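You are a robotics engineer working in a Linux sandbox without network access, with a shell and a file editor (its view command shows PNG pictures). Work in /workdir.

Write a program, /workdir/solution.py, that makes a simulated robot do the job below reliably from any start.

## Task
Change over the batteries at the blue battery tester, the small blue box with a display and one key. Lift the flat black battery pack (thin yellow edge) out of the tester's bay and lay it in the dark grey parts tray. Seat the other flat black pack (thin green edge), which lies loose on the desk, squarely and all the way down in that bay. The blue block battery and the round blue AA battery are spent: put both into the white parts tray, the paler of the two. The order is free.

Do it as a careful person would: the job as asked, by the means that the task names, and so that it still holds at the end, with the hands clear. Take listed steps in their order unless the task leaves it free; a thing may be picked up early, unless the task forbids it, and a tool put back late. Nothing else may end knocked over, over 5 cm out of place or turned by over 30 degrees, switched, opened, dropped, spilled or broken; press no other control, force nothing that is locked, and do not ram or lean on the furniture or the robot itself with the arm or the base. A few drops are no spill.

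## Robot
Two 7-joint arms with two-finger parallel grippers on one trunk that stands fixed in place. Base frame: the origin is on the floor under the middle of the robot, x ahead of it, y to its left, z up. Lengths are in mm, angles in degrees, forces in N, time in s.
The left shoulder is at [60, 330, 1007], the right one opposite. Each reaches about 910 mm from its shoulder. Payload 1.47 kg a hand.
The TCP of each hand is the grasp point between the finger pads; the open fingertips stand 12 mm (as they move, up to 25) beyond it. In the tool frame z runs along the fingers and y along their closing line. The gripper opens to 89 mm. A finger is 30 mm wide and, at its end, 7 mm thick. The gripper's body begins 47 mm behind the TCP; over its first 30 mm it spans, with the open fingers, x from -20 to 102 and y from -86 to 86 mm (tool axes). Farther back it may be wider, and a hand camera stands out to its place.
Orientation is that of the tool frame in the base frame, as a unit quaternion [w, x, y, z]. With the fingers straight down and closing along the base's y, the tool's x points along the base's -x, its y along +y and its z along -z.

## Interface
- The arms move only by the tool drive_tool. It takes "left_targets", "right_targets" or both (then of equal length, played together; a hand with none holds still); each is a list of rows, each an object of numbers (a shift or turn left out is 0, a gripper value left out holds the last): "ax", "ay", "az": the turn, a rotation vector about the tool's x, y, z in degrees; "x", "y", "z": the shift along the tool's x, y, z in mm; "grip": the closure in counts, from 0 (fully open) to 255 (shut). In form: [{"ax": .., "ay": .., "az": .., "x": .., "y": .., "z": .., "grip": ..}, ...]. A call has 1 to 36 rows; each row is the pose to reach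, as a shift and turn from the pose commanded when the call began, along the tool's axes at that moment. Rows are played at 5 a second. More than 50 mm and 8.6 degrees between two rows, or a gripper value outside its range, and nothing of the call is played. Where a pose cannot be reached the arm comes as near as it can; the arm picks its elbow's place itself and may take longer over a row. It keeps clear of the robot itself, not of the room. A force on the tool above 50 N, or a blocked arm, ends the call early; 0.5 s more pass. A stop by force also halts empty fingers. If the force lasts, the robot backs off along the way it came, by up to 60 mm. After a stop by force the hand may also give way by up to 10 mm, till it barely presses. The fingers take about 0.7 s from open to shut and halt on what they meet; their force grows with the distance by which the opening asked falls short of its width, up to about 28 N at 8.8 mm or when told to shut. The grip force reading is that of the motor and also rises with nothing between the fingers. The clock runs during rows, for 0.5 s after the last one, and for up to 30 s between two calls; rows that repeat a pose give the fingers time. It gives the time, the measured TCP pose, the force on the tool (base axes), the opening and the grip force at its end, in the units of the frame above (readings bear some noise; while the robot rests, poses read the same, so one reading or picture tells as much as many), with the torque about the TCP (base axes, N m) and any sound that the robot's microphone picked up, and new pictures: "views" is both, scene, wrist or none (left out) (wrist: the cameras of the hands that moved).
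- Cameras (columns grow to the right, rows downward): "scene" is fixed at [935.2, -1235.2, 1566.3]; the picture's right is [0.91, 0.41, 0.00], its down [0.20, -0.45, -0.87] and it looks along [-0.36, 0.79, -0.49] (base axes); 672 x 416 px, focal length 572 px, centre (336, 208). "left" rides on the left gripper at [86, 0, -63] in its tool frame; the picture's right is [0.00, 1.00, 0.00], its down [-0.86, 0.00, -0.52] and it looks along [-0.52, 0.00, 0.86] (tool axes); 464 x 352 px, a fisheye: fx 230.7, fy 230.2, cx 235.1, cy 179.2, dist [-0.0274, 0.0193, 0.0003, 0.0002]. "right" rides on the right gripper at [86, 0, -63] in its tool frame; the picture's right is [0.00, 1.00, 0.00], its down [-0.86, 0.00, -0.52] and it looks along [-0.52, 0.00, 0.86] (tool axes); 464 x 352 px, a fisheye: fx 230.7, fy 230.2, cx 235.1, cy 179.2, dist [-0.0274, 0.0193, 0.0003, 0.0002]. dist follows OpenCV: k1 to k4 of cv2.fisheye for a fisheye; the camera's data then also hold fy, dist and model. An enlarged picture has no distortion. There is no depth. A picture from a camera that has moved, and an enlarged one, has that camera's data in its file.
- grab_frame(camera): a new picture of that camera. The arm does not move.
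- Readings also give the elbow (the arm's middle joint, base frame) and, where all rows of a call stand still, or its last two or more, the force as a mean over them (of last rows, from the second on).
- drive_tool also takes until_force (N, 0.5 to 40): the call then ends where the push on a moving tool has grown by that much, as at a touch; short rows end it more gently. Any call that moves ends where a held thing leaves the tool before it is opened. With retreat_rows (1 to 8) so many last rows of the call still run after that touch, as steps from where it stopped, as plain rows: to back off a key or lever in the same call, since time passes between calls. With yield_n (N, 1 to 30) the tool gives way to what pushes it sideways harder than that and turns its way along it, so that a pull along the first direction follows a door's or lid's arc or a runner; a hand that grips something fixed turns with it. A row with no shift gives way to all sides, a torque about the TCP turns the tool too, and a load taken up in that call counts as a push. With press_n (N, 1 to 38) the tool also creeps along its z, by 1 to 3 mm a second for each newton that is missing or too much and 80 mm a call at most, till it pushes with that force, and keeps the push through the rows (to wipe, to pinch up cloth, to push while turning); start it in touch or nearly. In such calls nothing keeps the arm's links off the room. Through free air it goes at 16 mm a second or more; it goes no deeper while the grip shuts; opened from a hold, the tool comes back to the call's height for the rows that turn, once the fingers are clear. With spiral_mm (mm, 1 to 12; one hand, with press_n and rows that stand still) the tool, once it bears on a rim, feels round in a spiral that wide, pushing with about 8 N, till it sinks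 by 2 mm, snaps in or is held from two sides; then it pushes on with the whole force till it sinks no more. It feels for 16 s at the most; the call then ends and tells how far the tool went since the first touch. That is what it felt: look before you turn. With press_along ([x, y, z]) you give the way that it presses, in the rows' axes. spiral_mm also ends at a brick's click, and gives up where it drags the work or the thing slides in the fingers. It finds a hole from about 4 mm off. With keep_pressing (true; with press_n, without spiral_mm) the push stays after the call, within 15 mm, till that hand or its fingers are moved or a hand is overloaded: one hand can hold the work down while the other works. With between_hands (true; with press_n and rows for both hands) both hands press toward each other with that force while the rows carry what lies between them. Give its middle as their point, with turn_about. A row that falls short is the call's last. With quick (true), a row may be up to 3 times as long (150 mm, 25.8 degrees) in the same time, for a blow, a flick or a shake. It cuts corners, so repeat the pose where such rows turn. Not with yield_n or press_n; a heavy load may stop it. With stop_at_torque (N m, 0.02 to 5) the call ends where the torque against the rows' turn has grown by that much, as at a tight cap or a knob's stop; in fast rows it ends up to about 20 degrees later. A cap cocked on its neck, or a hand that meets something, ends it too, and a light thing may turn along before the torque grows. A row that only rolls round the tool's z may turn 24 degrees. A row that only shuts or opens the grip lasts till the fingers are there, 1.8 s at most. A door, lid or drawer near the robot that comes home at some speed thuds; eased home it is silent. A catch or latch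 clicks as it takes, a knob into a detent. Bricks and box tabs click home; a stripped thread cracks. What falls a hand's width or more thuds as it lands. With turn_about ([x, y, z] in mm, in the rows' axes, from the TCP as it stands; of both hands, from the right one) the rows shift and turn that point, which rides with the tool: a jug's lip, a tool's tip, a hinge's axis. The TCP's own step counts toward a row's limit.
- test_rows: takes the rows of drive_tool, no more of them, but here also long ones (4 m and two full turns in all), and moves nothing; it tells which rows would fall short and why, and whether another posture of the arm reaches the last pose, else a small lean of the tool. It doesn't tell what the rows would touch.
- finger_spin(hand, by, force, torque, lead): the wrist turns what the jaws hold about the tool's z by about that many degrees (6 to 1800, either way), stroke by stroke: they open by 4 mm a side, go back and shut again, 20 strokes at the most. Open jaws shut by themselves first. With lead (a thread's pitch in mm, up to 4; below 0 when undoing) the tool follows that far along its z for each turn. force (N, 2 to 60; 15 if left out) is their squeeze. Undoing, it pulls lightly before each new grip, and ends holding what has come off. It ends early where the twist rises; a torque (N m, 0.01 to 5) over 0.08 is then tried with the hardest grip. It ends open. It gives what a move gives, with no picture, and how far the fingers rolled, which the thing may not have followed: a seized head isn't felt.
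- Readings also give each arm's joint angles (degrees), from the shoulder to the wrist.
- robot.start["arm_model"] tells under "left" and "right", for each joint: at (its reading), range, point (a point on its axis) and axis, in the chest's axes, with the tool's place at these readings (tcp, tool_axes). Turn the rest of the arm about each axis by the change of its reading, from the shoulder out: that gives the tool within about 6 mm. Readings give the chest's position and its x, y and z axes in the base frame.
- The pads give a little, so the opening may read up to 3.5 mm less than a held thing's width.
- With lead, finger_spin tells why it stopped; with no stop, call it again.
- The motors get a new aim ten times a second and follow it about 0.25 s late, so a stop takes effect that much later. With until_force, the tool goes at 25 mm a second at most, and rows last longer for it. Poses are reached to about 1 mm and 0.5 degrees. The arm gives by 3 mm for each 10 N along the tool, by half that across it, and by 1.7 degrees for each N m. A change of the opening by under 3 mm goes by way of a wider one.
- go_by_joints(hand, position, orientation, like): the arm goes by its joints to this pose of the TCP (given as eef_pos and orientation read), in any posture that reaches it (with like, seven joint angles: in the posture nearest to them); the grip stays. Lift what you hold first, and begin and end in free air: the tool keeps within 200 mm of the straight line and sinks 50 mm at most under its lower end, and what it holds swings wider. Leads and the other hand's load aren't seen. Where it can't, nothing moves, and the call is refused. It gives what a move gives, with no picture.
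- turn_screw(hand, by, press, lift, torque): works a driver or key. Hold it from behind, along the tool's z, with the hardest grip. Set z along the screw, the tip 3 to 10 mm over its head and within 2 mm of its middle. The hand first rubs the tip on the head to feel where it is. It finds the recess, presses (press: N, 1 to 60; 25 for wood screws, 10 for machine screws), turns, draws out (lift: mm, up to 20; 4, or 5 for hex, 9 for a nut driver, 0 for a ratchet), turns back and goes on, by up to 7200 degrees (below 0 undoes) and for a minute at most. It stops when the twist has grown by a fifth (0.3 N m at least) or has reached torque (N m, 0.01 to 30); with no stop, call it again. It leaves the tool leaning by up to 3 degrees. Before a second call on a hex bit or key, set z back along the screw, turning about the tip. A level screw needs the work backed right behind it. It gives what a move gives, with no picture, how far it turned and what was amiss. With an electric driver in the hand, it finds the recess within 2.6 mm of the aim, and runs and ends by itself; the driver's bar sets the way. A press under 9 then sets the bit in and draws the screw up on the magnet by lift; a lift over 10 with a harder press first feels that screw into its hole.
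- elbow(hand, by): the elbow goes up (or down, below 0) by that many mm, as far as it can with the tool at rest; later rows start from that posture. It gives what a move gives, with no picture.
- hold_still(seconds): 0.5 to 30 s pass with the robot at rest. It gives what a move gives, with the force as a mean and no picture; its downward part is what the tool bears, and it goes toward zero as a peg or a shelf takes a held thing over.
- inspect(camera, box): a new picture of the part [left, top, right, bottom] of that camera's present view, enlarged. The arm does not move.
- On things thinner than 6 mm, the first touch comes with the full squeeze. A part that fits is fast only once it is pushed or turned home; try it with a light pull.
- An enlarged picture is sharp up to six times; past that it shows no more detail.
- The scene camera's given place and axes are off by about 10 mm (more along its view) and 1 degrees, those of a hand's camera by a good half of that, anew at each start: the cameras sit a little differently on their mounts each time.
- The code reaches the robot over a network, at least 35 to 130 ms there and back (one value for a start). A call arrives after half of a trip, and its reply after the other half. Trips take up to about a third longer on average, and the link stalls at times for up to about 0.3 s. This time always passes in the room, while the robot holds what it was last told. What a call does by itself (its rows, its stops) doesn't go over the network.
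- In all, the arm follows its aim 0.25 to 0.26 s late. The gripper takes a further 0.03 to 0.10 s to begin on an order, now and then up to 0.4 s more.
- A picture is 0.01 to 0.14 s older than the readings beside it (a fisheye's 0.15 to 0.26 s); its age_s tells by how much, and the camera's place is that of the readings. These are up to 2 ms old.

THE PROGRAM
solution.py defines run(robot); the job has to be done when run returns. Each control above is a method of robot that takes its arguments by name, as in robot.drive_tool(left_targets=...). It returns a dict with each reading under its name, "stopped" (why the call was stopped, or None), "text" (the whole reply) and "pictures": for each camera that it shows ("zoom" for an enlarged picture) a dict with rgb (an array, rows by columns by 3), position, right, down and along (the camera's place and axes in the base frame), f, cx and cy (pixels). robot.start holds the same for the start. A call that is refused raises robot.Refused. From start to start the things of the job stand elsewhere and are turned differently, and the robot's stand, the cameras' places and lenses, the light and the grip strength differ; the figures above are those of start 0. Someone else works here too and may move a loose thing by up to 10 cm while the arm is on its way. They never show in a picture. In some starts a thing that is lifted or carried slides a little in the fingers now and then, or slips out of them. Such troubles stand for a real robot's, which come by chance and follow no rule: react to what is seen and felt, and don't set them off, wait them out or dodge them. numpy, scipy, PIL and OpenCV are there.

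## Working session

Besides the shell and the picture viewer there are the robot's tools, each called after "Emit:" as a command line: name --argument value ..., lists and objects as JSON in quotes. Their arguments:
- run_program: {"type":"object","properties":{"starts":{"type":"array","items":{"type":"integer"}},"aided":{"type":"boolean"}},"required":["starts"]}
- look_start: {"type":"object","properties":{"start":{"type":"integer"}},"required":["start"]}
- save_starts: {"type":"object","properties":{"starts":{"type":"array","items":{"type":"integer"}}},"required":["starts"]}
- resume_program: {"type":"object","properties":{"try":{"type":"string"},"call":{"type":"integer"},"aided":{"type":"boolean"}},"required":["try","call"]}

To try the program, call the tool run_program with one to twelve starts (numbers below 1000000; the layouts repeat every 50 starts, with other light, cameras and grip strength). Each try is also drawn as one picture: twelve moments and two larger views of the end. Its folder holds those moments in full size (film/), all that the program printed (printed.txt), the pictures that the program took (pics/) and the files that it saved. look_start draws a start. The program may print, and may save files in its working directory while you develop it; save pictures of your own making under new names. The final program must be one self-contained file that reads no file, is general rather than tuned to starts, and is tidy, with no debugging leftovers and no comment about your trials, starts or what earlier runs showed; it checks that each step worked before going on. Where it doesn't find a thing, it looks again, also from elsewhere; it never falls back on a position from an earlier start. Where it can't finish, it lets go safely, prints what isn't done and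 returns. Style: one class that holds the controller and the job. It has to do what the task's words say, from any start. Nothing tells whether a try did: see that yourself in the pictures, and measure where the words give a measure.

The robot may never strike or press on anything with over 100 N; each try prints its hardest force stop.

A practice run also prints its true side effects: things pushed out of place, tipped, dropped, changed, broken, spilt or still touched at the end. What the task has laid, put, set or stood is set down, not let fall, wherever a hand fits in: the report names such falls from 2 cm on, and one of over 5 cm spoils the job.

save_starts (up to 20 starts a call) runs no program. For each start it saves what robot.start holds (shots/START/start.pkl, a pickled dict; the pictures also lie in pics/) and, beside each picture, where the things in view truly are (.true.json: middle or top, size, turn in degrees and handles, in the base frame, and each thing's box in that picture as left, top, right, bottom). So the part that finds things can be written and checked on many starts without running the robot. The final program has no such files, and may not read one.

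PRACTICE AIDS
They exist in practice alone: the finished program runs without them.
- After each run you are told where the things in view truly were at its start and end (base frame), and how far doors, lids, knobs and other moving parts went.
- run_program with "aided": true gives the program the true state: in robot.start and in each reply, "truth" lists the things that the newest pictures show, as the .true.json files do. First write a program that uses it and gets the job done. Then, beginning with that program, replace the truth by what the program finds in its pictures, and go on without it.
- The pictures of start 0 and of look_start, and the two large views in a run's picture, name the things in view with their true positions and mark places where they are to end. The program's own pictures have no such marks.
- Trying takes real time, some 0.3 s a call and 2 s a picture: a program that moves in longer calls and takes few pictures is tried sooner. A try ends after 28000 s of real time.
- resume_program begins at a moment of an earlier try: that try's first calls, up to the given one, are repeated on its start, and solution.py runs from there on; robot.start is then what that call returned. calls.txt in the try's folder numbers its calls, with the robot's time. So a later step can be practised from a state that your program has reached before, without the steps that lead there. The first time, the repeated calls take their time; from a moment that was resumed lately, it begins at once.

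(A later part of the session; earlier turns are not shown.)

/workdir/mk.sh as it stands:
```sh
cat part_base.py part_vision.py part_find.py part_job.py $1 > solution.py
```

Emit:
run_program --starts '[516,518,515]' --aided true

```text
start 516: the program ran to its end; ended at 1055 s after 750 calls; force stops 0; side effects: none; picture: runs/028_start516/film.png
truly, at the start (base frame, mm): yellow-edged battery pack middle [782.0, -100.0, 767.0], turned -90.0 degrees; grey parts tray top [595.0, -261.0, 751.0], turned -130.0 degrees; green-edged battery pack middle [666.0, -69.0, 753.0], turned -148.0 degrees; battery tester bay top [782.0, -100.0, 764.0], turned -90.0 degrees; block battery middle [666.0, 200.0, 759.0], turned -90.0 degrees; white parts tray top [511.0, 46.0, 751.0], turned 140.0 degrees; aa battery middle [654.0, 68.0, 757.0], turned -162.0 degrees; parts tray middle [595.0, -261.0, 758.0], turned -130.0 degrees; parts tray middle [511.0, 46.0, 758.0], turned 140.0 degrees; test key middle [745.0, -124.0, 768.0], slid to -0.0 (shut 0.0, open 2.0); red circuit board middle [765.0, -320.0, 753.0], turned -90.0 degrees; battery tester middle [770.0, -100.0, 759.0], turned -90.0 degrees; antistatic brush middle [748.0, -424.0, 758.0], turned -82.0 degrees; tweezer leg middle [778.0, 38.0, 755.0], turned to -0.0 degrees (shut 0.0, open 4.0); pair of tweezers middle [782.0, 51.0, 755.0], turned -134.0 degrees; thumb stick middle [776.0, 226.0, 781.0], turned to 0.0 degrees (shut 0.0, open 20.0)
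truly, at the end (base frame, mm): yellow-edged battery pack middle [595.0, -259.0, 755.0], turned 51.0 degrees; grey parts tray top [595.0, -261.0, 751.0], turned -130.0 degrees; green-edged battery pack middle [783.0, -100.0, 767.0], turned -90.0 degrees; battery tester bay top [782.0, -100.0, 764.0], turned -90.0 degrees; block battery middle [524.0, 32.0, 760.0], turned -40.0 degrees; white parts tray top [511.0, 46.0, 751.0], turned 140.0 degrees; aa battery middle [658.0, 69.0, 757.0], turned -159.0 degrees; parts tray middle [511.0, 46.0, 758.0], turned 140.0 degrees; pair of tweezers middle [782.0, 51.0, 755.0], turned -134.0 degrees; tweezer leg middle [778.0, 38.0, 755.0], turned to -0.0 degrees (shut 0.0, open 4.0); thumb stick middle [776.0, 226.0, 781.0], turned to 0.0 degrees (shut 0.0, open 20.0); swivel cap middle [829.0, 99.0, 758.0], turned to -0.0 degrees (shut 0.0, open 360.0); ribbon loop middle [821.0, 194.0, 776.0], turned to -0.0 degrees (shut 0.0, open 50.0); inner frame middle [843.0, 57.0, 757.0], turned -123.0 degrees; flex contact pad middle [846.0, 171.0, 775.0], turned to 2.1 degrees (shut 0.0, open 50.0); battery tester middle [770.0, -100.0, 759.0], turned -90.0 degrees
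truly, parts that move: test key slides from 0 (shut) to 2 (open) mm: -0 at the start, -0 to -0 on the way, -0 at the end; tweezer leg turns from 0 (shut) to 4 (open) degrees: -0 at the start, -0 to -0 on the way, -0 at the end; thumb stick turns from 0 (shut) to 20 (open) degrees: 0 at the start, 0 to 0 on the way, 0 at the end; heat key slides from 0 (shut) to 2 (open) mm: -0 at the start, -0 to -0 on the way, -0 at the end; swivel cap turns from 0 (shut) to 360 (open) degrees: -0 at the start, -0 to -0 on the way, -0 at the end; thumb stick turns from 0 (shut) to 20 (open) degrees: 0 at the start, 0 to 0 on the way, 0 at the end; ribbon loop turns from 0 (shut) to 50 (open) degrees: -0 at the start, -0 to -0 on the way, -0 at the end; flex contact pad turns from 0 (shut) to 50 (open) degrees: 2.1 at the start, 2.1 to 2.1 on the way, 2.1 at the end
AA battery: the white tray has been moved
AA battery: the white tray has been moved
AA battery: the white tray has been moved
AA battery: the white tray has been moved
AA battery: the white tray has been moved
AA battery: the white tray has been moved
AA battery: the white tray has been moved
AA battery: the white tray has been moved
AA battery: the white tray has been moved
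AA battery: the white tray has been moved
AA battery: the white tray has been moved
AA battery: the white tray has been moved
AA battery: the white tray has been moved
AA battery: the white tray has been moved
AA battery: the white tray has been moved
AA battery: the white tray has been moved
AA battery: the white tray has been moved
AA battery: the white tray has been moved
Traceback (most recent call last):
  File "solution.py", line 1233, in run
    try: j.run()
         ~~~~~^^
  File "solution.py", line 1142, in run
    tries = {name: self.bring_home(name) for name in GOAL}
                   ~~~~~~~~~~~~~~~^^^^^^
  File "solution.py", line 1198, in g
    try: r=f(*a,**k)
           ~^^^^^^^^
  File "solution.py", line 1121, in bring_home
    if self.is_home(name):
       ~~~~~~~~~~~~^^^^^^
  File "solution.py", line 1198, in g
    try: r=f(*a,**k)
           ~^^^^^^^^
  File "solution.py", line 1089, in is_home
    self.find(goal)
    ~~~~~~~~~^^^^^^
  File "solution.py", line 1198, in g
    try: r=f(*a,**k)
           ~^^^^^^^^
  File "solution.py", line 789, in find
    view = self.examine(name, skew)
  File "solution.py", line 750, in examine
    hand = self.go_over(expected[:3, 3], 210, skew)
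  File "solution.py", line 331, in go_over
    self.reach_out(hand, tool)
    ~~~~~~~~~~~~~~^^^^^^^^^^^^
  File "solution.py", line 307, in reach_out
    self.swing(hand, target)
    ~~~~~~~~~~^^^^^^^^^^^^^^
  File "solution.py", line 290, in swing
    self.readings = self.robot.go_by_joints(
                    ~~~~~~~~~~~~~~~~~~~~~~~^
  File "solution.py", line 1177, in f
    if st['n']>750: raise KeyError('dev cap')
                    ^^^^^^^^^^^^^^^^^^^^^^^^^
KeyError: 'dev cap'

start 518: the program ran to its end; ended at 340 s after 268 calls; force stops 0; side effects: none; picture: runs/028_start518/film.png
truly, at the start (base frame, mm): yellow-edged battery pack middle [732.0, -50.0, 767.0], turned -90.0 degrees; grey parts tray top [489.0, -45.0, 751.0], turned 98.0 degrees; green-edged battery pack middle [539.0, -148.0, 753.0], turned -25.0 degrees; battery tester bay top [732.0, -50.0, 764.0], turned -90.0 degrees; block battery middle [616.0, 250.0, 759.0], turned -90.0 degrees; white parts tray top [483.0, 266.0, 751.0], turned -162.0 degrees; aa battery middle [631.0, 163.0, 757.0], turned 15.0 degrees; parts tray middle [483.0, 266.0, 758.0], turned -162.0 degrees; thumb stick middle [726.0, 277.0, 781.0], turned to 0.0 degrees (shut 0.0, open 20.0); antistatic brush middle [698.0, -374.0, 758.0], turned -82.0 degrees; heat key middle [787.0, -484.0, 770.0], slid to -0.0 (shut 0.0, open 2.0); ribbon loop middle [771.0, 244.0, 776.0], turned to -0.0 degrees (shut 0.0, open 50.0); parts tray middle [489.0, -45.0, 758.0], turned 98.0 degrees; opened gamepad middle [766.0, 282.0, 764.0], turned -90.0 degrees; thumb stick middle [787.0, 308.0, 784.0], turned to 0.0 degrees (shut 0.0, open 20.0)
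truly, at the end (base frame, mm): yellow-edged battery pack middle [492.0, -45.0, 755.0], turned -96.0 degrees; grey parts tray top [489.0, -45.0, 751.0], turned 98.0 degrees; green-edged battery pack middle [732.0, -50.0, 767.0], turned -90.0 degrees; battery tester bay top [733.0, -51.0, 764.0], turned -90.0 degrees; block battery middle [500.0, 274.0, 760.0], turned -162.0 degrees; white parts tray top [483.0, 266.0, 751.0], turned -162.0 degrees; aa battery middle [467.0, 261.0, 759.0], turned -72.0 degrees; parts tray middle [483.0, 266.0, 758.0], turned -162.0 degrees; antistatic brush middle [698.0, -374.0, 758.0], turned -82.0 degrees
truly, parts that move: thumb stick turns from 0 (shut) to 20 (open) degrees: 0 at the start, 0 to 0 on the way, 0 at the end; heat key slides from 0 (shut) to 2 (open) mm: -0 at the start, -0 to -0 on the way, -0 at the end; ribbon loop turns from 0 (shut) to 50 (open) degrees: -0 at the start, -0 to -0 on the way, -0 at the end; thumb stick turns from 0 (shut) to 20 (open) degrees: 0 at the start, 0 to 0 on the way, 0 at the end; test key slides from 0 (shut) to 2 (open) mm: -0 at the start, -0 to -0 on the way, -0 at the end; tweezer leg turns from 0 (shut) to 4 (open) degrees: -0 at the start, -0 to -0 on the way, -0 at the end; swivel cap turns from 0 (shut) to 360 (open) degrees: -0 at the start, -0 to -0 on the way, -0 at the end; thumb stick turns from 0 (shut) to 20 (open) degrees: 0 at the start, 0 to 0 on the way, 0 at the end
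yellow pack: stopped in row 12 (right hand): the held thing left the tool; the commanded pose is now the measured one
yellow pack: stopped in row 5 (right hand): the held thing left the tool; the commanded pose is now the measured one
Done: all four batteries are seen in their places.

start 515: the program ran to its end; ended at 322 s after 243 calls; force stops 0; side effects: none; picture: runs/028_start515/film.png
truly, at the start (base frame, mm): yellow-edged battery pack middle [832.0, -100.0, 767.0], turned -90.0 degrees; grey parts tray top [549.0, -192.0, 751.0], turned -95.0 degrees; green-edged battery pack middle [553.0, 90.0, 753.0], turned 47.0 degrees; battery tester bay top [832.0, -100.0, 764.0], turned -90.0 degrees; block battery middle [716.0, 200.0, 759.0], turned -90.0 degrees; white parts tray top [570.0, 301.0, 751.0], turned 100.0 degrees; aa battery middle [759.0, 17.0, 757.0], turned -78.0 degrees; parts tray middle [570.0, 301.0, 758.0], turned 100.0 degrees; parts tray middle [549.0, -192.0, 758.0], turned -95.0 degrees; thumb stick middle [826.0, 227.0, 781.0], turned to 0.0 degrees (shut 0.0, open 20.0); test key middle [795.0, -124.0, 768.0], slid to -0.0 (shut 0.0, open 2.0)
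truly, at the end (base frame, mm): yellow-edged battery pack middle [548.0, -193.0, 755.0], turned 72.0 degrees; grey parts tray top [549.0, -192.0, 751.0], turned -95.0 degrees; green-edged battery pack middle [832.0, -99.0, 767.0], turned -90.0 degrees; battery tester bay top [833.0, -99.0, 764.0], turned -90.0 degrees; block battery middle [571.0, 282.0, 760.0], turned -79.0 degrees; white parts tray top [570.0, 301.0, 751.0], turned 101.0 degrees; aa battery middle [562.0, 328.0, 759.0], turned -147.0 degrees; parts tray middle [570.0, 301.0, 758.0], turned 101.0 degrees
truly, parts that move: thumb stick turns from 0 (shut) to 20 (open) degrees: 0 at the start, 0 to 0 on the way, 0 at the end; test key slides from 0 (shut) to 2 (open) mm: -0 at the start, -0 to -0 on the way, -0 at the end; tweezer leg turns from 0 (shut) to 4 (open) degrees: -0 at the start, -0 to -0 on the way, -0 at the end; swivel cap turns from 0 (shut) to 360 (open) degrees: -0 at the start, -0 to -0 on the way, -0 at the end; ribbon cable turns from 0 (shut) to 50 (open) degrees: 0.1 at the start, 0.1 to 0.1 on the way, 0.1 at the end; ribbon loop turns from 0 (shut) to 50 (open) degrees: -0 at the start, -0 to -0 on the way, -0 at the end; flex contact pad turns from 0 (shut) to 50 (open) degrees: 2.1 at the start, 2.1 to 2.1 on the way, 2.1 at the end; thumb stick turns from 0 (shut) to 20 (open) degrees: 0 at the start, 0 to 0 on the way, 0 at the end
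Done: all four batteries are seen in their places.
```

```bash
cd /workdir && sh mk.sh && grep -H -E "tray (12|120) " runs/028_start516/log.txt | sed -e 's/  */ /g' -e 's/tilt.*true/true/' -e 's/ tilt.*//' -e 's/runs.028_//' -e 's/.log.txt.*locate//' | cut -c1-130; grep -H SHORT runs/028_*/log.txt | cut -c1-700
```

```text
start516 #26 l white tray 12 [512.4 48.7 766. ] yaw 139.4 true [511.0, 46.0, 751.0] yaw 140.0
start516 #36 l white tray 12 [514.5 27.2 766. ] yaw -130.5 true [511.0, 46.0, 751.0] yaw 140.0
start516 #37 l white tray 120 [514.5 27.8 766. ] yaw -130.3 true [511.0, 46.0, 751.0] yaw 140.0
start516 #43 l white tray 12 [514.6 27.2 766. ] yaw 49.7 true [511.0, 46.0, 751.0] yaw 140.0
start516 #44 l white tray 120 [515. 28. 766.] yaw 50.1 true [511.0, 46.0, 751.0] yaw 140.0
start516 #50 l white tray 12 [514.5 27.3 766. ] yaw 49.8 true [511.0, 46.0, 751.0] yaw 140.0
start516 #51 l white tray 120 [514.4 27.8 766. ] yaw 50.1 true [511.0, 46.0, 751.0] yaw 140.0
start516 #57 l white tray 12 [514.5 26.8 766. ] yaw 50.6 true [511.0, 46.0, 751.0] yaw 140.0
start516 #58 l white tray 120 [514.8 27.7 766. ] yaw 50.1 true [511.0, 46.0, 751.0] yaw 140.0
start516 #64 l white tray 12 [514.9 26.9 766. ] yaw 50.2 true [511.0, 46.0, 751.0] yaw 140.0
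start516 #65 l white tray 120 [515. 27.7 766. ] yaw 49.6 true [511.0, 46.0, 751.0] yaw 140.0
start516 #71 l white tray 12 [514.7 27. 766. ] yaw 49.7 true [511.0, 46.0, 751.0] yaw 140.0
start516 #72 l white tray 120 [514.9 27.6 766. ] yaw 50.1 true [511.0, 46.0, 751.0] yaw 140.0
start516 #82 r grey tray 12 [ 596.2 -259.8 766. ] yaw 51.9 true [595.0, -261.0, 751.0] yaw -130.0
start516 #109 l white tray 12 [514.7 27.3 766. ] yaw 49.8 true [511.0, 46.0, 751.0] yaw 140.0
start516 #110 l white tray 120 [514.9 28. 766. ] yaw 49.8 true [511.0, 46.0, 751.0] yaw 140.0
start516 #116 l white tray 12 [514.4 27. 766. ] yaw 50.1 true [511.0, 46.0, 751.0] yaw 140.0
start516 #117 l white tray 120 [514.5 27.9 766. ] yaw 49.7 true [511.0, 46.0, 751.0] yaw 140.0
start516 #123 l white tray 12 [514.5 27.5 766. ] yaw -130.5 true [511.0, 46.0, 751.0] yaw 140.0
start516 #124 l white tray 120 [514.6 28.1 766. ] yaw -130.4 true [511.0, 46.0, 751.0] yaw 140.0
start516 #130 l white tray 12 [514.5 27.1 766. ] yaw -130.0 true [511.0, 46.0, 751.0] yaw 140.0
start516 #131 l white tray 120 [515.1 28.1 766. ] yaw -130.0 true [511.0, 46.0, 751.0] yaw 140.0
start516 #137 l white tray 12 [514.6 27.1 766. ] yaw -130.1 true [511.0, 46.0, 751.0] yaw 140.0
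start516 #138 l white tray 120 [514.8 27.8 766. ] yaw -130.4 true [511.0, 46.0, 751.0] yaw 140.0
start516 #144 l white tray 12 [514.5 27.3 766. ] yaw 49.8 true [511.0, 46.0, 751.0] yaw 140.0
start516 #145 l white tray 120 [514.4 28. 766. ] yaw 49.6 true [511.0, 46.0, 751.0] yaw 140.0
start516 #167 l white tray 12 [514.4 27. 766. ] yaw 49.9 true [511.0, 46.0, 751.0] yaw 140.0
start516 #168 l white tray 120 [514.8 27.8 766. ] yaw 50.1 true [511.0, 46.0, 751.0] yaw 140.0
start516 #174 l white tray 12 [514.6 27.4 766. ] yaw -130.8 true [511.0, 46.0, 751.0] yaw 140.0
start516 #175 l white tray 120 [514.7 28.1 766. ] yaw -130.4 true [511.0, 46.0, 751.0] yaw 140.0
start516 #181 l white tray 12 [514.8 26.7 766. ] yaw -129.5 true [511.0, 46.0, 751.0] yaw 140.0
start516 #182 l white tray 120 [514.9 27.6 766. ] yaw -129.6 true [511.0, 46.0, 751.0] yaw 140.0
start516 #188 l white tray 12 [514.7 27.1 766. ] yaw -129.9 true [511.0, 46.0, 751.0] yaw 140.0
start516 #189 l white tray 120 [514.9 27.7 766. ] yaw -130.2 true [511.0, 46.0, 751.0] yaw 140.0
start516 #195 l white tray 12 [514.3 27. 766. ] yaw -130.4 true [511.0, 46.0, 751.0] yaw 140.0
start516 #196 l white tray 120 [514.6 27.8 766. ] yaw -130.2 true [511.0, 46.0, 751.0] yaw 140.0
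start516 #202 l white tray 12 [514.6 27.6 766. ] yaw -130.2 true [511.0, 46.0, 751.0] yaw 140.0
start516 #203 l white tray 120 [514.7 28.4 766. ] yaw -130.1 true [511.0, 46.0, 751.0] yaw 140.0
```

```bash
cd /workdir; python3 - <<'E'
def show(r,a,b):
    C=[l.split() for l in open(f'/workdir/runs/{r}/calls.txt')]; k=-1; o=[]; t0=0
    for c in C:
        t=float(c[1]); k+=c[3]=='inspect'
        if a<t<b and c[3]!='hold_still': o.append(f'[{k}]' if c[3]=='inspect' else f'{c[3][0]}{c[0]}:{t-t0:.1f}')
        t0=t
    print(r,' '.join(o))
show('027_start518',170,225); show('027_start515',335,440)
E
```

```text
027_start518 g132:1.5 [43] [44] g136:2.8 g137:2.1 d138:1.8 g139:2.0 [45] [46] g143:1.8 [47] [48] g147:1.5 d148:1.0 [49] d151:1.3 d152:4.3 d153:1.0 d154:1.8 d155:1.4 d156:5.4 d157:1.4 [50] d160:3.1 d161:1.8 d162:1.4 d163:0.8 d164:1.4 g165:3.5 [51] [52] [53] [54] g171:1.5
027_start515 d239:2.0 d240:2.0 [66] d243:3.4 d244:1.8 d245:1.4 d246:1.0 d247:1.4 g248:1.2 [67] [68] [69] [70] g254:2.0 [71] [72] g258:2.2 [73] [74] g262:3.8 d263:1.2 [75] d266:1.1 d267:4.2 d268:1.0 d269:1.7 d270:1.8 d271:4.9 d272:0.9 d273:4.8 d274:5.4 d275:1.4 d276:1.8 d277:1.4 d278:1.0 d279:1.4 g280:2.9 [76] [77] g284:2.2 [78] [79] g288:3.8 d289:1.2 [80] d292:1.1 d293:4.4 d294:1.0 d295:1.8 d296:1.9 d297:4.4 d298:2.2 d299:1.4 d300:1.2 g301:1.4 [81] [82] g305:1.5 [83] [84] g309:1.2
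```

```bash
cd /workdir && ls && cat mk.sh && cat part_job.py
```

```text
cal.pkl
cal_test.py
dev_collect.py
dev_drop.py
dev_log.py
dev_shift.py
dev_x.py
e1.py
e2.py
e3.py
e4.py
ed.py
final_021.py
final_027.py
last.py
lg.sh
lib0.py
mk.sh
mont.py
off.py
part_base.py
part_find.py
part_job.py
part_vision.py
pics
pk.py
runs
shots
show.py
show2.py
sm.py
solution.py
st.py
start0
sv.py
t.py
t10.py
t11.py
t12.py
t13.py
t14.py
t15.py
t16.py
t17.py
t2.py
t3.py
t4.py
t5.py
t6.py
t7.py
t8.py
t9.py
v
cat part_base.py part_vision.py part_find.py part_job.py $1 > solution.py

    # ---------------------------------------------------------------- keeping track of the things

    def taken(self, name, pose):
        """Whether another thing of the same colour is known to lie there."""
        return any(other != name and OUTLINE[other][0] == OUTLINE[name][0]
                   and self.outside(known, SIZE[other], pose[:3, 3]) < 2 for other, known in self.things.items())

    def lies_on(self, other, pose):
        return other in self.things and self.outside(self.things[other], SIZE[other], pose[:3, 3]) < 0

    def locate(self, view, name, reach, exactly=True):
        """Notes where the thing is if the view shows it within reach of its last place; tells whether it does.

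        Printed things are known exactly by their print only, but for a yellow pack that may have fallen on its face.
        """
        expected, printed = self.things[name], PRINT.get(name) in self.prints
        pose = self.read_print(view, name, expected, reach) if printed else None
        if pose is None:
            if printed and exactly and not (name == "yellow pack" and name in self.dropped):
                return False
            fits = self.outlines(view, name, expected[:2, 3], reach)
            pose = next((pose for _, pose in fits if not self.taken(name, pose)), None)
            if pose is None:
                return False
            ends_alike = printed or name not in ("tester", "AA battery")
            if ends_alike and pose[:2, 0] @ expected[:2, 0] < 0:
                pose = pose @ self.pose(turn=(0, 0, 180))
        self.things[name] = self.level(*pose[:3, 3], self.yaw_of(pose)) if self.tilt_of(pose) < 4 else pose
        return True

    def locate_contents(self, view, holder, before):
        """Looks again for the things that lay in a tray or in the tester when it stood at the pose before."""
        held = [holding[0] for holding in self.holding.values() if holding]
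        for name, pose in self.things.items():
            if name in GOAL and name not in held and self.outside(before, SIZE[holder], pose[:3, 3]) < 0:
                self.things[name] = self.things[holder] @ np.linalg.inv(before) @ pose
                self.locate(view, name, 60)

    def examine(self, name, skew=0.0):
        """Looks closely at the thing and its neighbours; returns the last view, or None if it is not there."""
        expected = self.things[name]
        hand = self.go_over(expected[:3, 3], 210, skew)
        view = self.look(hand, expected[:3, 3], 170)
        for other, pose in self.things.items():
            if other != name and self.apart(pose, expected) < 120 and (name in GOAL or not self.lies_on(name, pose)):
                self.locate(view, other, 15)
        if not self.locate(view, name, 15, exactly=False) and not self.locate(view, name, 120, exactly=False):
            return None
        centre = self.things[name][:3, 3]
        if self.apart(self.things[name], expected) > 30:
            hand = self.go_over(centre, 210, skew)
        view = self.look(hand, centre, max(SIZE[name]) / 2 + 28)
        if not self.locate(view, name, 20):
            return None
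        if name not in GOAL:
            self.locate_contents(view, name, expected)
        return view

    def survey(self, names, stations):
        """Looks over the desk from high up; returns the places where each thing may be, the likeliest first."""
        sightings = {name: [] for name in names}
        for x, y in stations:
            view = self.look(self.go_over((x, y, self.desk), 400), (x, y, self.desk), 240)
            for name in names:
                sightings[name] += self.outlines(view, name, (x, y), 240)
        return {name: [pose for _, pose in sorted(fits, key=lambda fit: -fit[0])] for name, fits in sightings.items()}

    def guesses(self, name):
        """Where to look for the thing, and from which side: at its last place, then all over the desk."""
        if name in self.things:
            known = self.things[name]
            yield from ((known, skew) for skew in (0, 50, -50))
        for stations in SURVEYS:
            poses = [pose for pose in self.survey([name], stations)[name] if not self.taken(name, pose)]
            yield from ((pose, 0) for pose in poses[:3])

    def find(self, name):
        """Looks for the thing till it is seen from close by; returns that view."""
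        for guess, skew in self.guesses(name):
            self.things[name] = guess
            view = self.examine(name, skew)
            if view is not None:
                return view
        self.things.pop(name, None)
        raise RuntimeError(f"the {name} is nowhere to be seen")

    def take_stock(self):
        """Finds all things roughly, and learns the prints of the tester and of the pack that sits in its bay."""
        sightings = self.survey([name for name in SIZE if name != "yellow pack"], SURVEYS[0])
        if sightings["tester"]:
            self.things["tester"] = sightings["tester"][0]
        view = self.find("tester")
        tester = self.things["tester"]
        self.things["yellow pack"] = tester @ self.seat_in_tester
        self.learn("panel", view, tester, SIZE["tester"], 0.25, [((BAY_X, 0, 0), (42, 60)), (KEY, KEY_SIZE)])
        self.learn("label", view, self.things["yellow pack"], SIZE["yellow pack"], 0.2)
        for name, poses in sightings.items():
            poses = [pose for pose in poses if not self.taken(name, pose)]
            if poses:
                self.things.setdefault(name, poses[0])

    def free_spots(self, name):
        """Places near the thing where a fresh picture shows bare desk all round, the nearest first."""
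        pose, pitch = self.things[name], 2.0
        middle = self.level(*(pose[:2, 3] + (600, 0)) / 2, self.desk)
        view = self.look(self.go_over(middle[:3, 3], 380), middle[:3, 3], 240)
        rgb, valid = self.flatten(view, middle, 220, pitch)
        redness, blueness, _ = np.moveaxis(self.tints(cv2.blur(rgb, (3, 3))) - self.desk_tint[view["hand"]], -1, 0)
        points = self.apply(middle, self.on_plane(np.argwhere(valid >= 0), valid.shape, pitch)).reshape(rgb.shape)
        bare = (np.abs(redness) < 0.07) & (np.abs(redness + blueness) < 0.06) & (valid > 0)
        bare = cv2.medianBlur((bare | (self.outside(pose, SIZE[name], points) < 10)).astype(np.uint8), 3)
        free = pitch * cv2.distanceTransform(np.pad(bare, 1), cv2.DIST_L2, 5)[1:-1, 1:-1]
        spots = points[::10, ::10][free[::10, ::10] > max(SIZE[name]) / 2 + 22]
        return sorted(spots + (0, 0, SIZE[name][2]), key=lambda spot: np.linalg.norm(spot - pose[:3, 3]))

    # ---------------------------------------------------------------- planning

    def grasps(self, name):
        """All ways to hold the thing: its middle in the middle of the patch that the pads touch or, once it has been
        dropped and may lie by a wall, near an end of that patch."""
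        length, width, _ = SIZE[name]
        depth, grasps = GRIP_DEPTH[name], []
        for lean, turn in itertools.product(range(0, 43, 3), (0, 90, 180, 270)):
            cos, tan = np.cos(np.radians(lean)), np.tan(np.radians(lean)) + 1e-6
            back = -depth / 2 * tan
            front = min(back + 30 / cos, depth / 2 / tan)
            span, spare = length if turn % 180 else width, (front - back) / 2 - 4
            corner = self.apply(self.downward(0, lean), (-15, 0, self.fingertip(span)))
            for end in (0, -1, 1) if name in self.dropped and spare > 3 else (0,):
                shift = end * spare * (1 if turn < 180 else -1) - (back + front) / 2
                tool = self.pose(turn=(0, 0, turn)) @ self.pose((shift, 0, -depth) - corner) @ self.downward(0, lean)
                kind = (name, span, end)
                cost = lean / 10 + (3 if turn % 180 else 0) + 1.5 * abs(end) + 2 * self.failed_grips.count(kind)
                grasps += [{"hand": hand, "tool": tool, "span": span, "kind": kind, "cost": cost} for hand in SIDE]
        return grasps

    def in_bay(self, pose):
        return "tester" in self.things and self.alike(pose, self.things["tester"] @ self.seat_in_tester, 3, 4)

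    def room(self, name, pose, grasp, placing):
        """The least gap between the other things and the opened fingers, and the thing too when placing it."""
        half, tip = (grasp["span"] + PLAY) / 2, self.fingertip(grasp["span"])
        x, side, outer, up = np.meshgrid(np.linspace(-15, 15, 5), (-1, 1), (0, 1), (0, 5, 10, 15, 20))
        points = self.apply(grasp["tool"], np.stack([x, side * (half + outer * (7 + up / 4)), tip - up], -1))
        points = points.reshape(-1, 3)
        if placing:
            base = np.stack(np.meshgrid(np.linspace(-0.5, 0.5, 9), np.linspace(-0.5, 0.5, 9), -1), -1)
            points = np.vstack([points, base.reshape(-1, 3) * SIZE[name]])
        points, gaps = self.apply(pose, points), [99.0]
        for other, place in self.things.items():
            size = SIZE[other]
            if other == name or self.apart(place, pose) > 150:
                continue
            if other == "tester" and self.lies_on(other, pose):
                place, size = place @ self.pose(KEY), KEY_SIZE
            gap = self.outside(place, size, points[points[:, 2] < place[2, 3] + 1])
            gaps += list(np.maximum(gap, -TRAY_WALL - gap) if "tray" in other else gap)
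        return min(gaps)

    def effort(self, name, pose, grasp, placing=False, least_room=1.0):
        """How awkward it is to hold the thing so at this pose; inf where the arm cannot or there is no room.

        In the bay a pack is held by its short sides only, clear of the key and with the panel in the camera's view.
        """
        tool = pose @ grasp["tool"]
        strain = self.strain(grasp["hand"], tool)
        if strain < np.inf:
            strain = max(strain, self.strain(grasp["hand"], self.raised(tool, HOVER)))
        if strain == np.inf or (abs(self.yaw_of(grasp["tool"])) > 45 and self.in_bay(pose)):
            return np.inf
        room = self.room(name, pose, grasp, placing)
        return strain + max(7 - room, 0) / 2 if room > least_room else np.inf

    def usable(self, name, pose, grasps, least_room=1.0):
        """The grasps that can take the thing at this pose, the effort added to their cost."""
        rated = [dict(grasp, cost=grasp["cost"] + self.effort(name, pose, grasp, least_room=least_room))
                 for grasp in grasps]
        return [grasp for grasp in rated if grasp["cost"] < np.inf]

    def places(self, name):
        """The poses in which the thing may end."""
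        goal = self.things[GOAL[name]]
        if GOAL[name] == "tester":
            return [goal @ self.seat_in_tester]
        top = SIZE[name][2] + TRAY_FLOOR - SIZE[GOAL[name]][2]
        return [goal @ self.level(slot, 0, top, yaw + skew)
                for slot in SLOTS[name] for yaw in (90, 270) for skew in (0, -12, 12, -22, 22)]

    def aloft(self, name, pose):
        """The pose of a thing at the height where it is carried."""
        height = CARRY_HEIGHT[name] + (SIZE[name][1] - SIZE[name][2] if self.may_stand_on_edge(name) else 0)
        return self.raised(pose, self.desk + height - self.corners(pose, SIZE[name])[:, 2].min())

    def plan(self, name, start, grasps, places):
        """The easiest grasp and place such that the arm can carry the thing there from the start, or None."""
        options = [(grasp["cost"] + self.effort(name, place, grasp, placing=True) + self.apart(start, place) / 100,
                    grasp, place) for grasp in grasps for place in places]
        options = sorted((option for option in options if option[0] < np.inf), key=lambda option: option[0])
        for _, grasp, place in options[:40]:
            if self.route(grasp["hand"], *(self.aloft(name, pose) @ grasp["tool"] for pose in (start, place))):
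                return grasp, place
        return None

    def detour(self, name, first):
        """One of these grasps and a free place on the desk from which a second one can take the thing to its goal."""
        start, places = self.things[name], self.places(name)
        second = [grasp for grasp in self.grasps(name)
                  if any(self.effort(name, place, grasp, placing=True) < np.inf for place in places)]
        for spot in self.free_spots(name)[:120] if first and second else []:
            stops = [self.level(*spot, yaw) for yaw in range(0, 360, 20)]
            stops = [stop for stop in stops if any(self.effort(name, stop, grasp) < 0.7 for grasp in second)]
            plan = self.plan(name, start, first, stops)
            if plan and self.plan(name, plan[1], self.usable(name, plan[1], second), places):
                return plan
        raise RuntimeError("no grip takes it to its place")

    # ---------------------------------------------------------------- handling

    def held(self, hand):
        """The pose of what the hand holds."""
        return self.tool(hand) @ self.holding[hand][1]

    def grips(self, hand):
        return -5 < self.opening(hand) - self.holding[hand][2] < 3

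    def check_grip(self, hand):
        if not self.grips(hand):
            raise RuntimeError("it is not between the fingers")

    def finger_depth(self, hand, pose, opening):
        """How far the fingertips, at this opening, reach below the top of a thing at this pose."""
        corners = [(x, y * (opening / 2 + 7), self.fingertip(opening)) for x in (-15, 15) for y in (-1, 1)]
        return -self.apply(np.linalg.inv(pose) @ self.tool(hand), corners)[:, 2].min()

    def approach(self, name, grasp):
        """Brings the hand over the thing and looks again, since it may have been moved meanwhile."""
        hand, expected = grasp["hand"], self.things[name]
        hover = self.raised(expected @ grasp["tool"], HOVER)
        self.reach_out(hand, self.within_reach(hand, self.raised(hover, self.desk + FREE_HEIGHT - hover[2, 3])))
        self.move(hand, hover)
        view = self.look(hand, expected[:3, 3], 55)
        found, seen = self.locate(view, name, 15), self.things[name]
        across = hover[:3, 1] @ (seen - expected)[:3, 3]
        turned = self.wrap(2 * (self.yaw_of(seen) - self.yaw_of(expected))) / 2
        unmoved = found and self.apart(seen, expected) < 16 and abs(across) < 5 and abs(turned) < 10
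        if name not in PRINT or not unmoved:
            self.things[name] = expected                # an outline is measured better from straight above
        if not unmoved and name not in self.dropped:    # what leans on a rim looks different from here
            raise RuntimeError("it is no longer where it was")

    def pick(self, name, grasp):
        """Lowers the opened fingers round the thing, no deeper than they feel room, and grips it."""
        hand, span, pose, depth = grasp["hand"], grasp["span"], self.things[name], GRIP_DEPTH[name]
        self.move(hand, self.raised(pose @ grasp["tool"], HOVER - 10), span + PLAY)
        if self.lower(hand, depth + 1 - self.finger_depth(hand, pose, span + PLAY)):
            depth = min(depth, self.finger_depth(hand, pose, span + PLAY) + 0.6)
        may_lean = name in self.dropped and name not in PRINT
        if depth < 0.45 * GRIP_DEPTH[name] and not may_lean:
            self.failed_grips.append(grasp["kind"])
            raise RuntimeError("the fingers met something beside it")
        self.move(hand, self.raised(pose @ grasp["tool"], GRIP_DEPTH[name] - depth))
        self.set_fingers(hand, 0)
        if name not in PRINT and self.opening(hand) > SIZE[name][2] - 4:
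            span = min(span, self.opening(hand))    # it may lie on another side than it seems to
        self.holding[hand] = (name, np.linalg.inv(self.tool(hand)) @ pose, span)
        if not self.grips(hand):
            self.failed_grips.append(grasp["kind"])
            raise RuntimeError("the fingers have missed it")

    def carry(self, hand, place):
        """Lifts the held thing and takes it, low over the desk, to above this place."""
        name, in_hand, _ = self.holding[hand]
        lifted, end = (self.aloft(name, pose) @ np.linalg.inv(in_hand) for pose in (self.held(hand), place))
        self.move(hand, lifted, stride=5.0)
        route = self.route(hand, lifted, end) or self.route(hand, lifted, end, slack=6.0)
        if route is None:
            raise RuntimeError("the arm has no way there")
        self.travel(hand, route)
        self.check_grip(hand)

    def let_go(self, hand):
        """Opens the fingers a little, notes where the thing should be, and lifts them clear of it."""
        name, _, span = self.holding[hand]
        pose = self.held(hand)
        if not self.grips(hand):
            self.dropped.add(name)
            pose[2, 3] = self.desk + SIZE[name][2]
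        self.things[name], self.holding[hand] = self.level(*pose[:3, 3], self.yaw_of(pose)), None
        self.set_fingers(hand, max(span, self.opening(hand)) + PLAY)
        self.drive(hand, self.line(self.aim[hand], self.raised(self.aim[hand], 20), 5))

    def lay(self, hand, place):
        """Lowers the held thing till it rests at the height of this place, and lets go."""
        self.lower(hand, self.held(hand)[2, 3] - place[2, 3] + 4)
        self.check_grip(hand)
        if self.held(hand)[2, 3] - place[2, 3] > 8:
            raise RuntimeError("something is in the way below it")
        self.let_go(hand)

    def lay_in_tray(self, hand, place):
        """Looks again for the tray, follows it if it has been moved, and lays the held thing into it."""
        name, in_hand, span = self.holding[hand]
        tray, grasp = GOAL[name], {"hand": hand, "tool": np.linalg.inv(in_hand), "span": span, "cost": 0}
        for _ in range(3):
            expected = self.things[tray]
            if self.locate(self.look(hand, expected[:3, 3], 100), tray, 12) \
                    and self.alike(self.things[tray], expected, 8, 6):
                self.things[tray] = expected
                return self.lay(hand, place)
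            view = self.look(hand, expected[:3, 3], 220)
            if not self.locate(view, tray, 120):
                raise RuntimeError(f"the {tray} is no longer where it was")
            self.locate_contents(view, tray, expected)
            plan = self.plan(name, self.held(hand), [grasp], self.places(name))
            if plan is None:
                break
            place = plan[1]
            self.carry(hand, place)
        raise RuntimeError(f"the {tray} has been moved")

    def see_held_pack(self, hand):
        """The held pack's pose and its seat, from one picture, so that the camera's errors cancel."""
        name, _, span = self.holding[hand]
        self.check_grip(hand)
        view = dict(self.look(hand, self.apply(self.things["tester"], (BAY_X, 0, 0)), 60), holding=None)
        pack = self.read_print(view, name, self.held(hand), 20)
        if pack is None:
            raise RuntimeError("it is not to be seen in the hand")
        self.holding[hand] = (name, np.linalg.inv(view["tool"]) @ pack, span)
        if not self.locate(view, "tester", 30):
            raise RuntimeError("the tester is not to be seen")
        return pack, self.things["tester"] @ self.seat_in_tester

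    def seat(self, hand):
        """Steers the held pack over the bay by sight, lowers it in, lets go and presses it home."""
        pack, seat = self.see_held_pack(hand)
        for tries in range(8):
            above = self.raised(seat, BAY_DEPTH + 3) @ np.linalg.inv(self.holding[hand][1])
            higher = self.raised(above, 4)
            self.travel(hand, self.line(self.aim[hand], higher, 5) + [above])
            pack, seat = self.see_held_pack(hand)
            if not self.fits_bay(pack, seat, 0.6 + 0.1 * tries):
                continue
            self.lower(hand, pack[2, 3] - seat[2, 3] + 1.5)
            pack, seat = self.see_held_pack(hand)
            fingers_down = self.finger_depth(hand, seat, self.opening(hand)) > self.seat_in_tester[2, 3] - 1.3
            if self.fits_bay(pack, seat, 1.5) and (fingers_down or pack[2, 3] - seat[2, 3] < BAY_DEPTH - 2):
                self.let_go(hand)
                self.set_fingers(hand, 0)
                self.lower(hand, 4 - self.finger_depth(hand, seat, 0), force=4.0)
                return
            self.move(hand, self.raised(self.aim[hand], 8), stride=3.0)
        raise RuntimeError("it does not go into the bay")

    def fits_bay(self, pack, seat, tolerance):
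        """Whether the pack is level and none of its corners is farther than this beside its place in the bay."""
        size = SIZE["green pack"]
        miss = self.corners(np.linalg.inv(seat) @ pack, size) - self.corners(np.eye(4), size)
        return np.abs(miss[:4, :2]).max() < tolerance and self.tilt_of(pack) < 3

    def recover(self):
        """After a failed step: sets a held thing down where it came from, or else where it is."""
        for hand in SIDE:
            if self.holding[hand]:
                name = self.holding[hand][0]
                try:
                    self.check_grip(hand)
                    self.carry(hand, self.things[name])
                except self.troubles:
                    pass
                if self.grips(hand):
                    drop = self.held(hand)[2, 3] - SIZE[name][2] - self.desk + 4
                    self.lower(hand, drop, slowly=drop)
                self.let_go(hand)

    # ---------------------------------------------------------------- the job

    def is_home(self, name):
        """Finds the thing and its goal, and tells whether it lies in it as it should."""
        goal = GOAL[name]
        self.find(goal)
        view = self.find(name)
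        if goal == "tester":
            if self.apart(self.things[name], self.things[goal]) > 40:
                return False
            pack, tester = (self.read_print(view, part, self.things[part], 10) for part in (name, goal))
            return pack is not None and tester is not None and self.alike(pack, tester @ self.seat_in_tester, 1.6, 2.5)
        _, length, width, middle, _, _ = OUTLINE[name]
        corners = self.corners(self.things[name] @ self.pose((middle, 0, 0)), (length, width, 0))
        return self.outside(self.things[goal], SIZE[goal], corners).max() < 2 - TRAY_WALL

    def transfer(self, name):
        """Takes the thing to its goal or, where no single grip does that, to a place from which one does."""
        start, grasps = self.things[name], self.grasps(name)
        grasps = self.usable(name, start, grasps) or self.usable(name, start, grasps, least_room=-8.0)
        direct = self.plan(name, start, grasps, self.places(name))
        grasp, place = direct or self.detour(name, grasps)
        hand = grasp["hand"]
        self.approach(name, grasp)
        self.pick(name, grasp)
        self.carry(hand, place)
        if not direct:
            self.lay(hand, place)
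        elif GOAL[name] == "tester":
            self.seat(hand)
        else:
            self.lay_in_tray(hand, place)

    def bring_home(self, name):
        """Works on one thing till it is seen in its place; returns how many tries that took, or None if it is not."""
        for tries in range(7):
            try:
                if self.is_home(name):
                    return tries
                if name == "green pack" and self.lies_on("tester", self.things.get("yellow pack", np.eye(4))):
                    return None
                if tries < 6:
                    self.transfer(name)
            except self.troubles as trouble:
                print(f"{name}: {trouble}")
                self.recover()
                if name not in self.things or GOAL[name] not in self.things:
                    return None
        return None

    def run(self):
        """Goes through the things till one round finds them all in place."""
        undone = list(GOAL)
        try:
            for hand in ("right", "left"):
                self.calibrate(hand)
            self.take_stock()
            for _ in range(3):
                tries = {name: self.bring_home(name) for name in GOAL}
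                undone = [name for name in GOAL if tries[name] is None]
                if all(count == 0 for count in tries.values()):
                    break
        except self.troubles as trouble:
            print(f"Giving up: {trouble}")
        for hand in SIDE:
            try:
                self.recover()
                self.park(hand)
            except self.troubles as trouble:
                print(f"The {hand} hand is not parked: {trouble}")
        for name in undone:
            print(f"Not done: the {name} is not seen in the {GOAL[name]}.")
        if not undone:
            print("Done: all four batteries are seen in their places.")


def run(robot):
    BatteryChange(robot).run()
```

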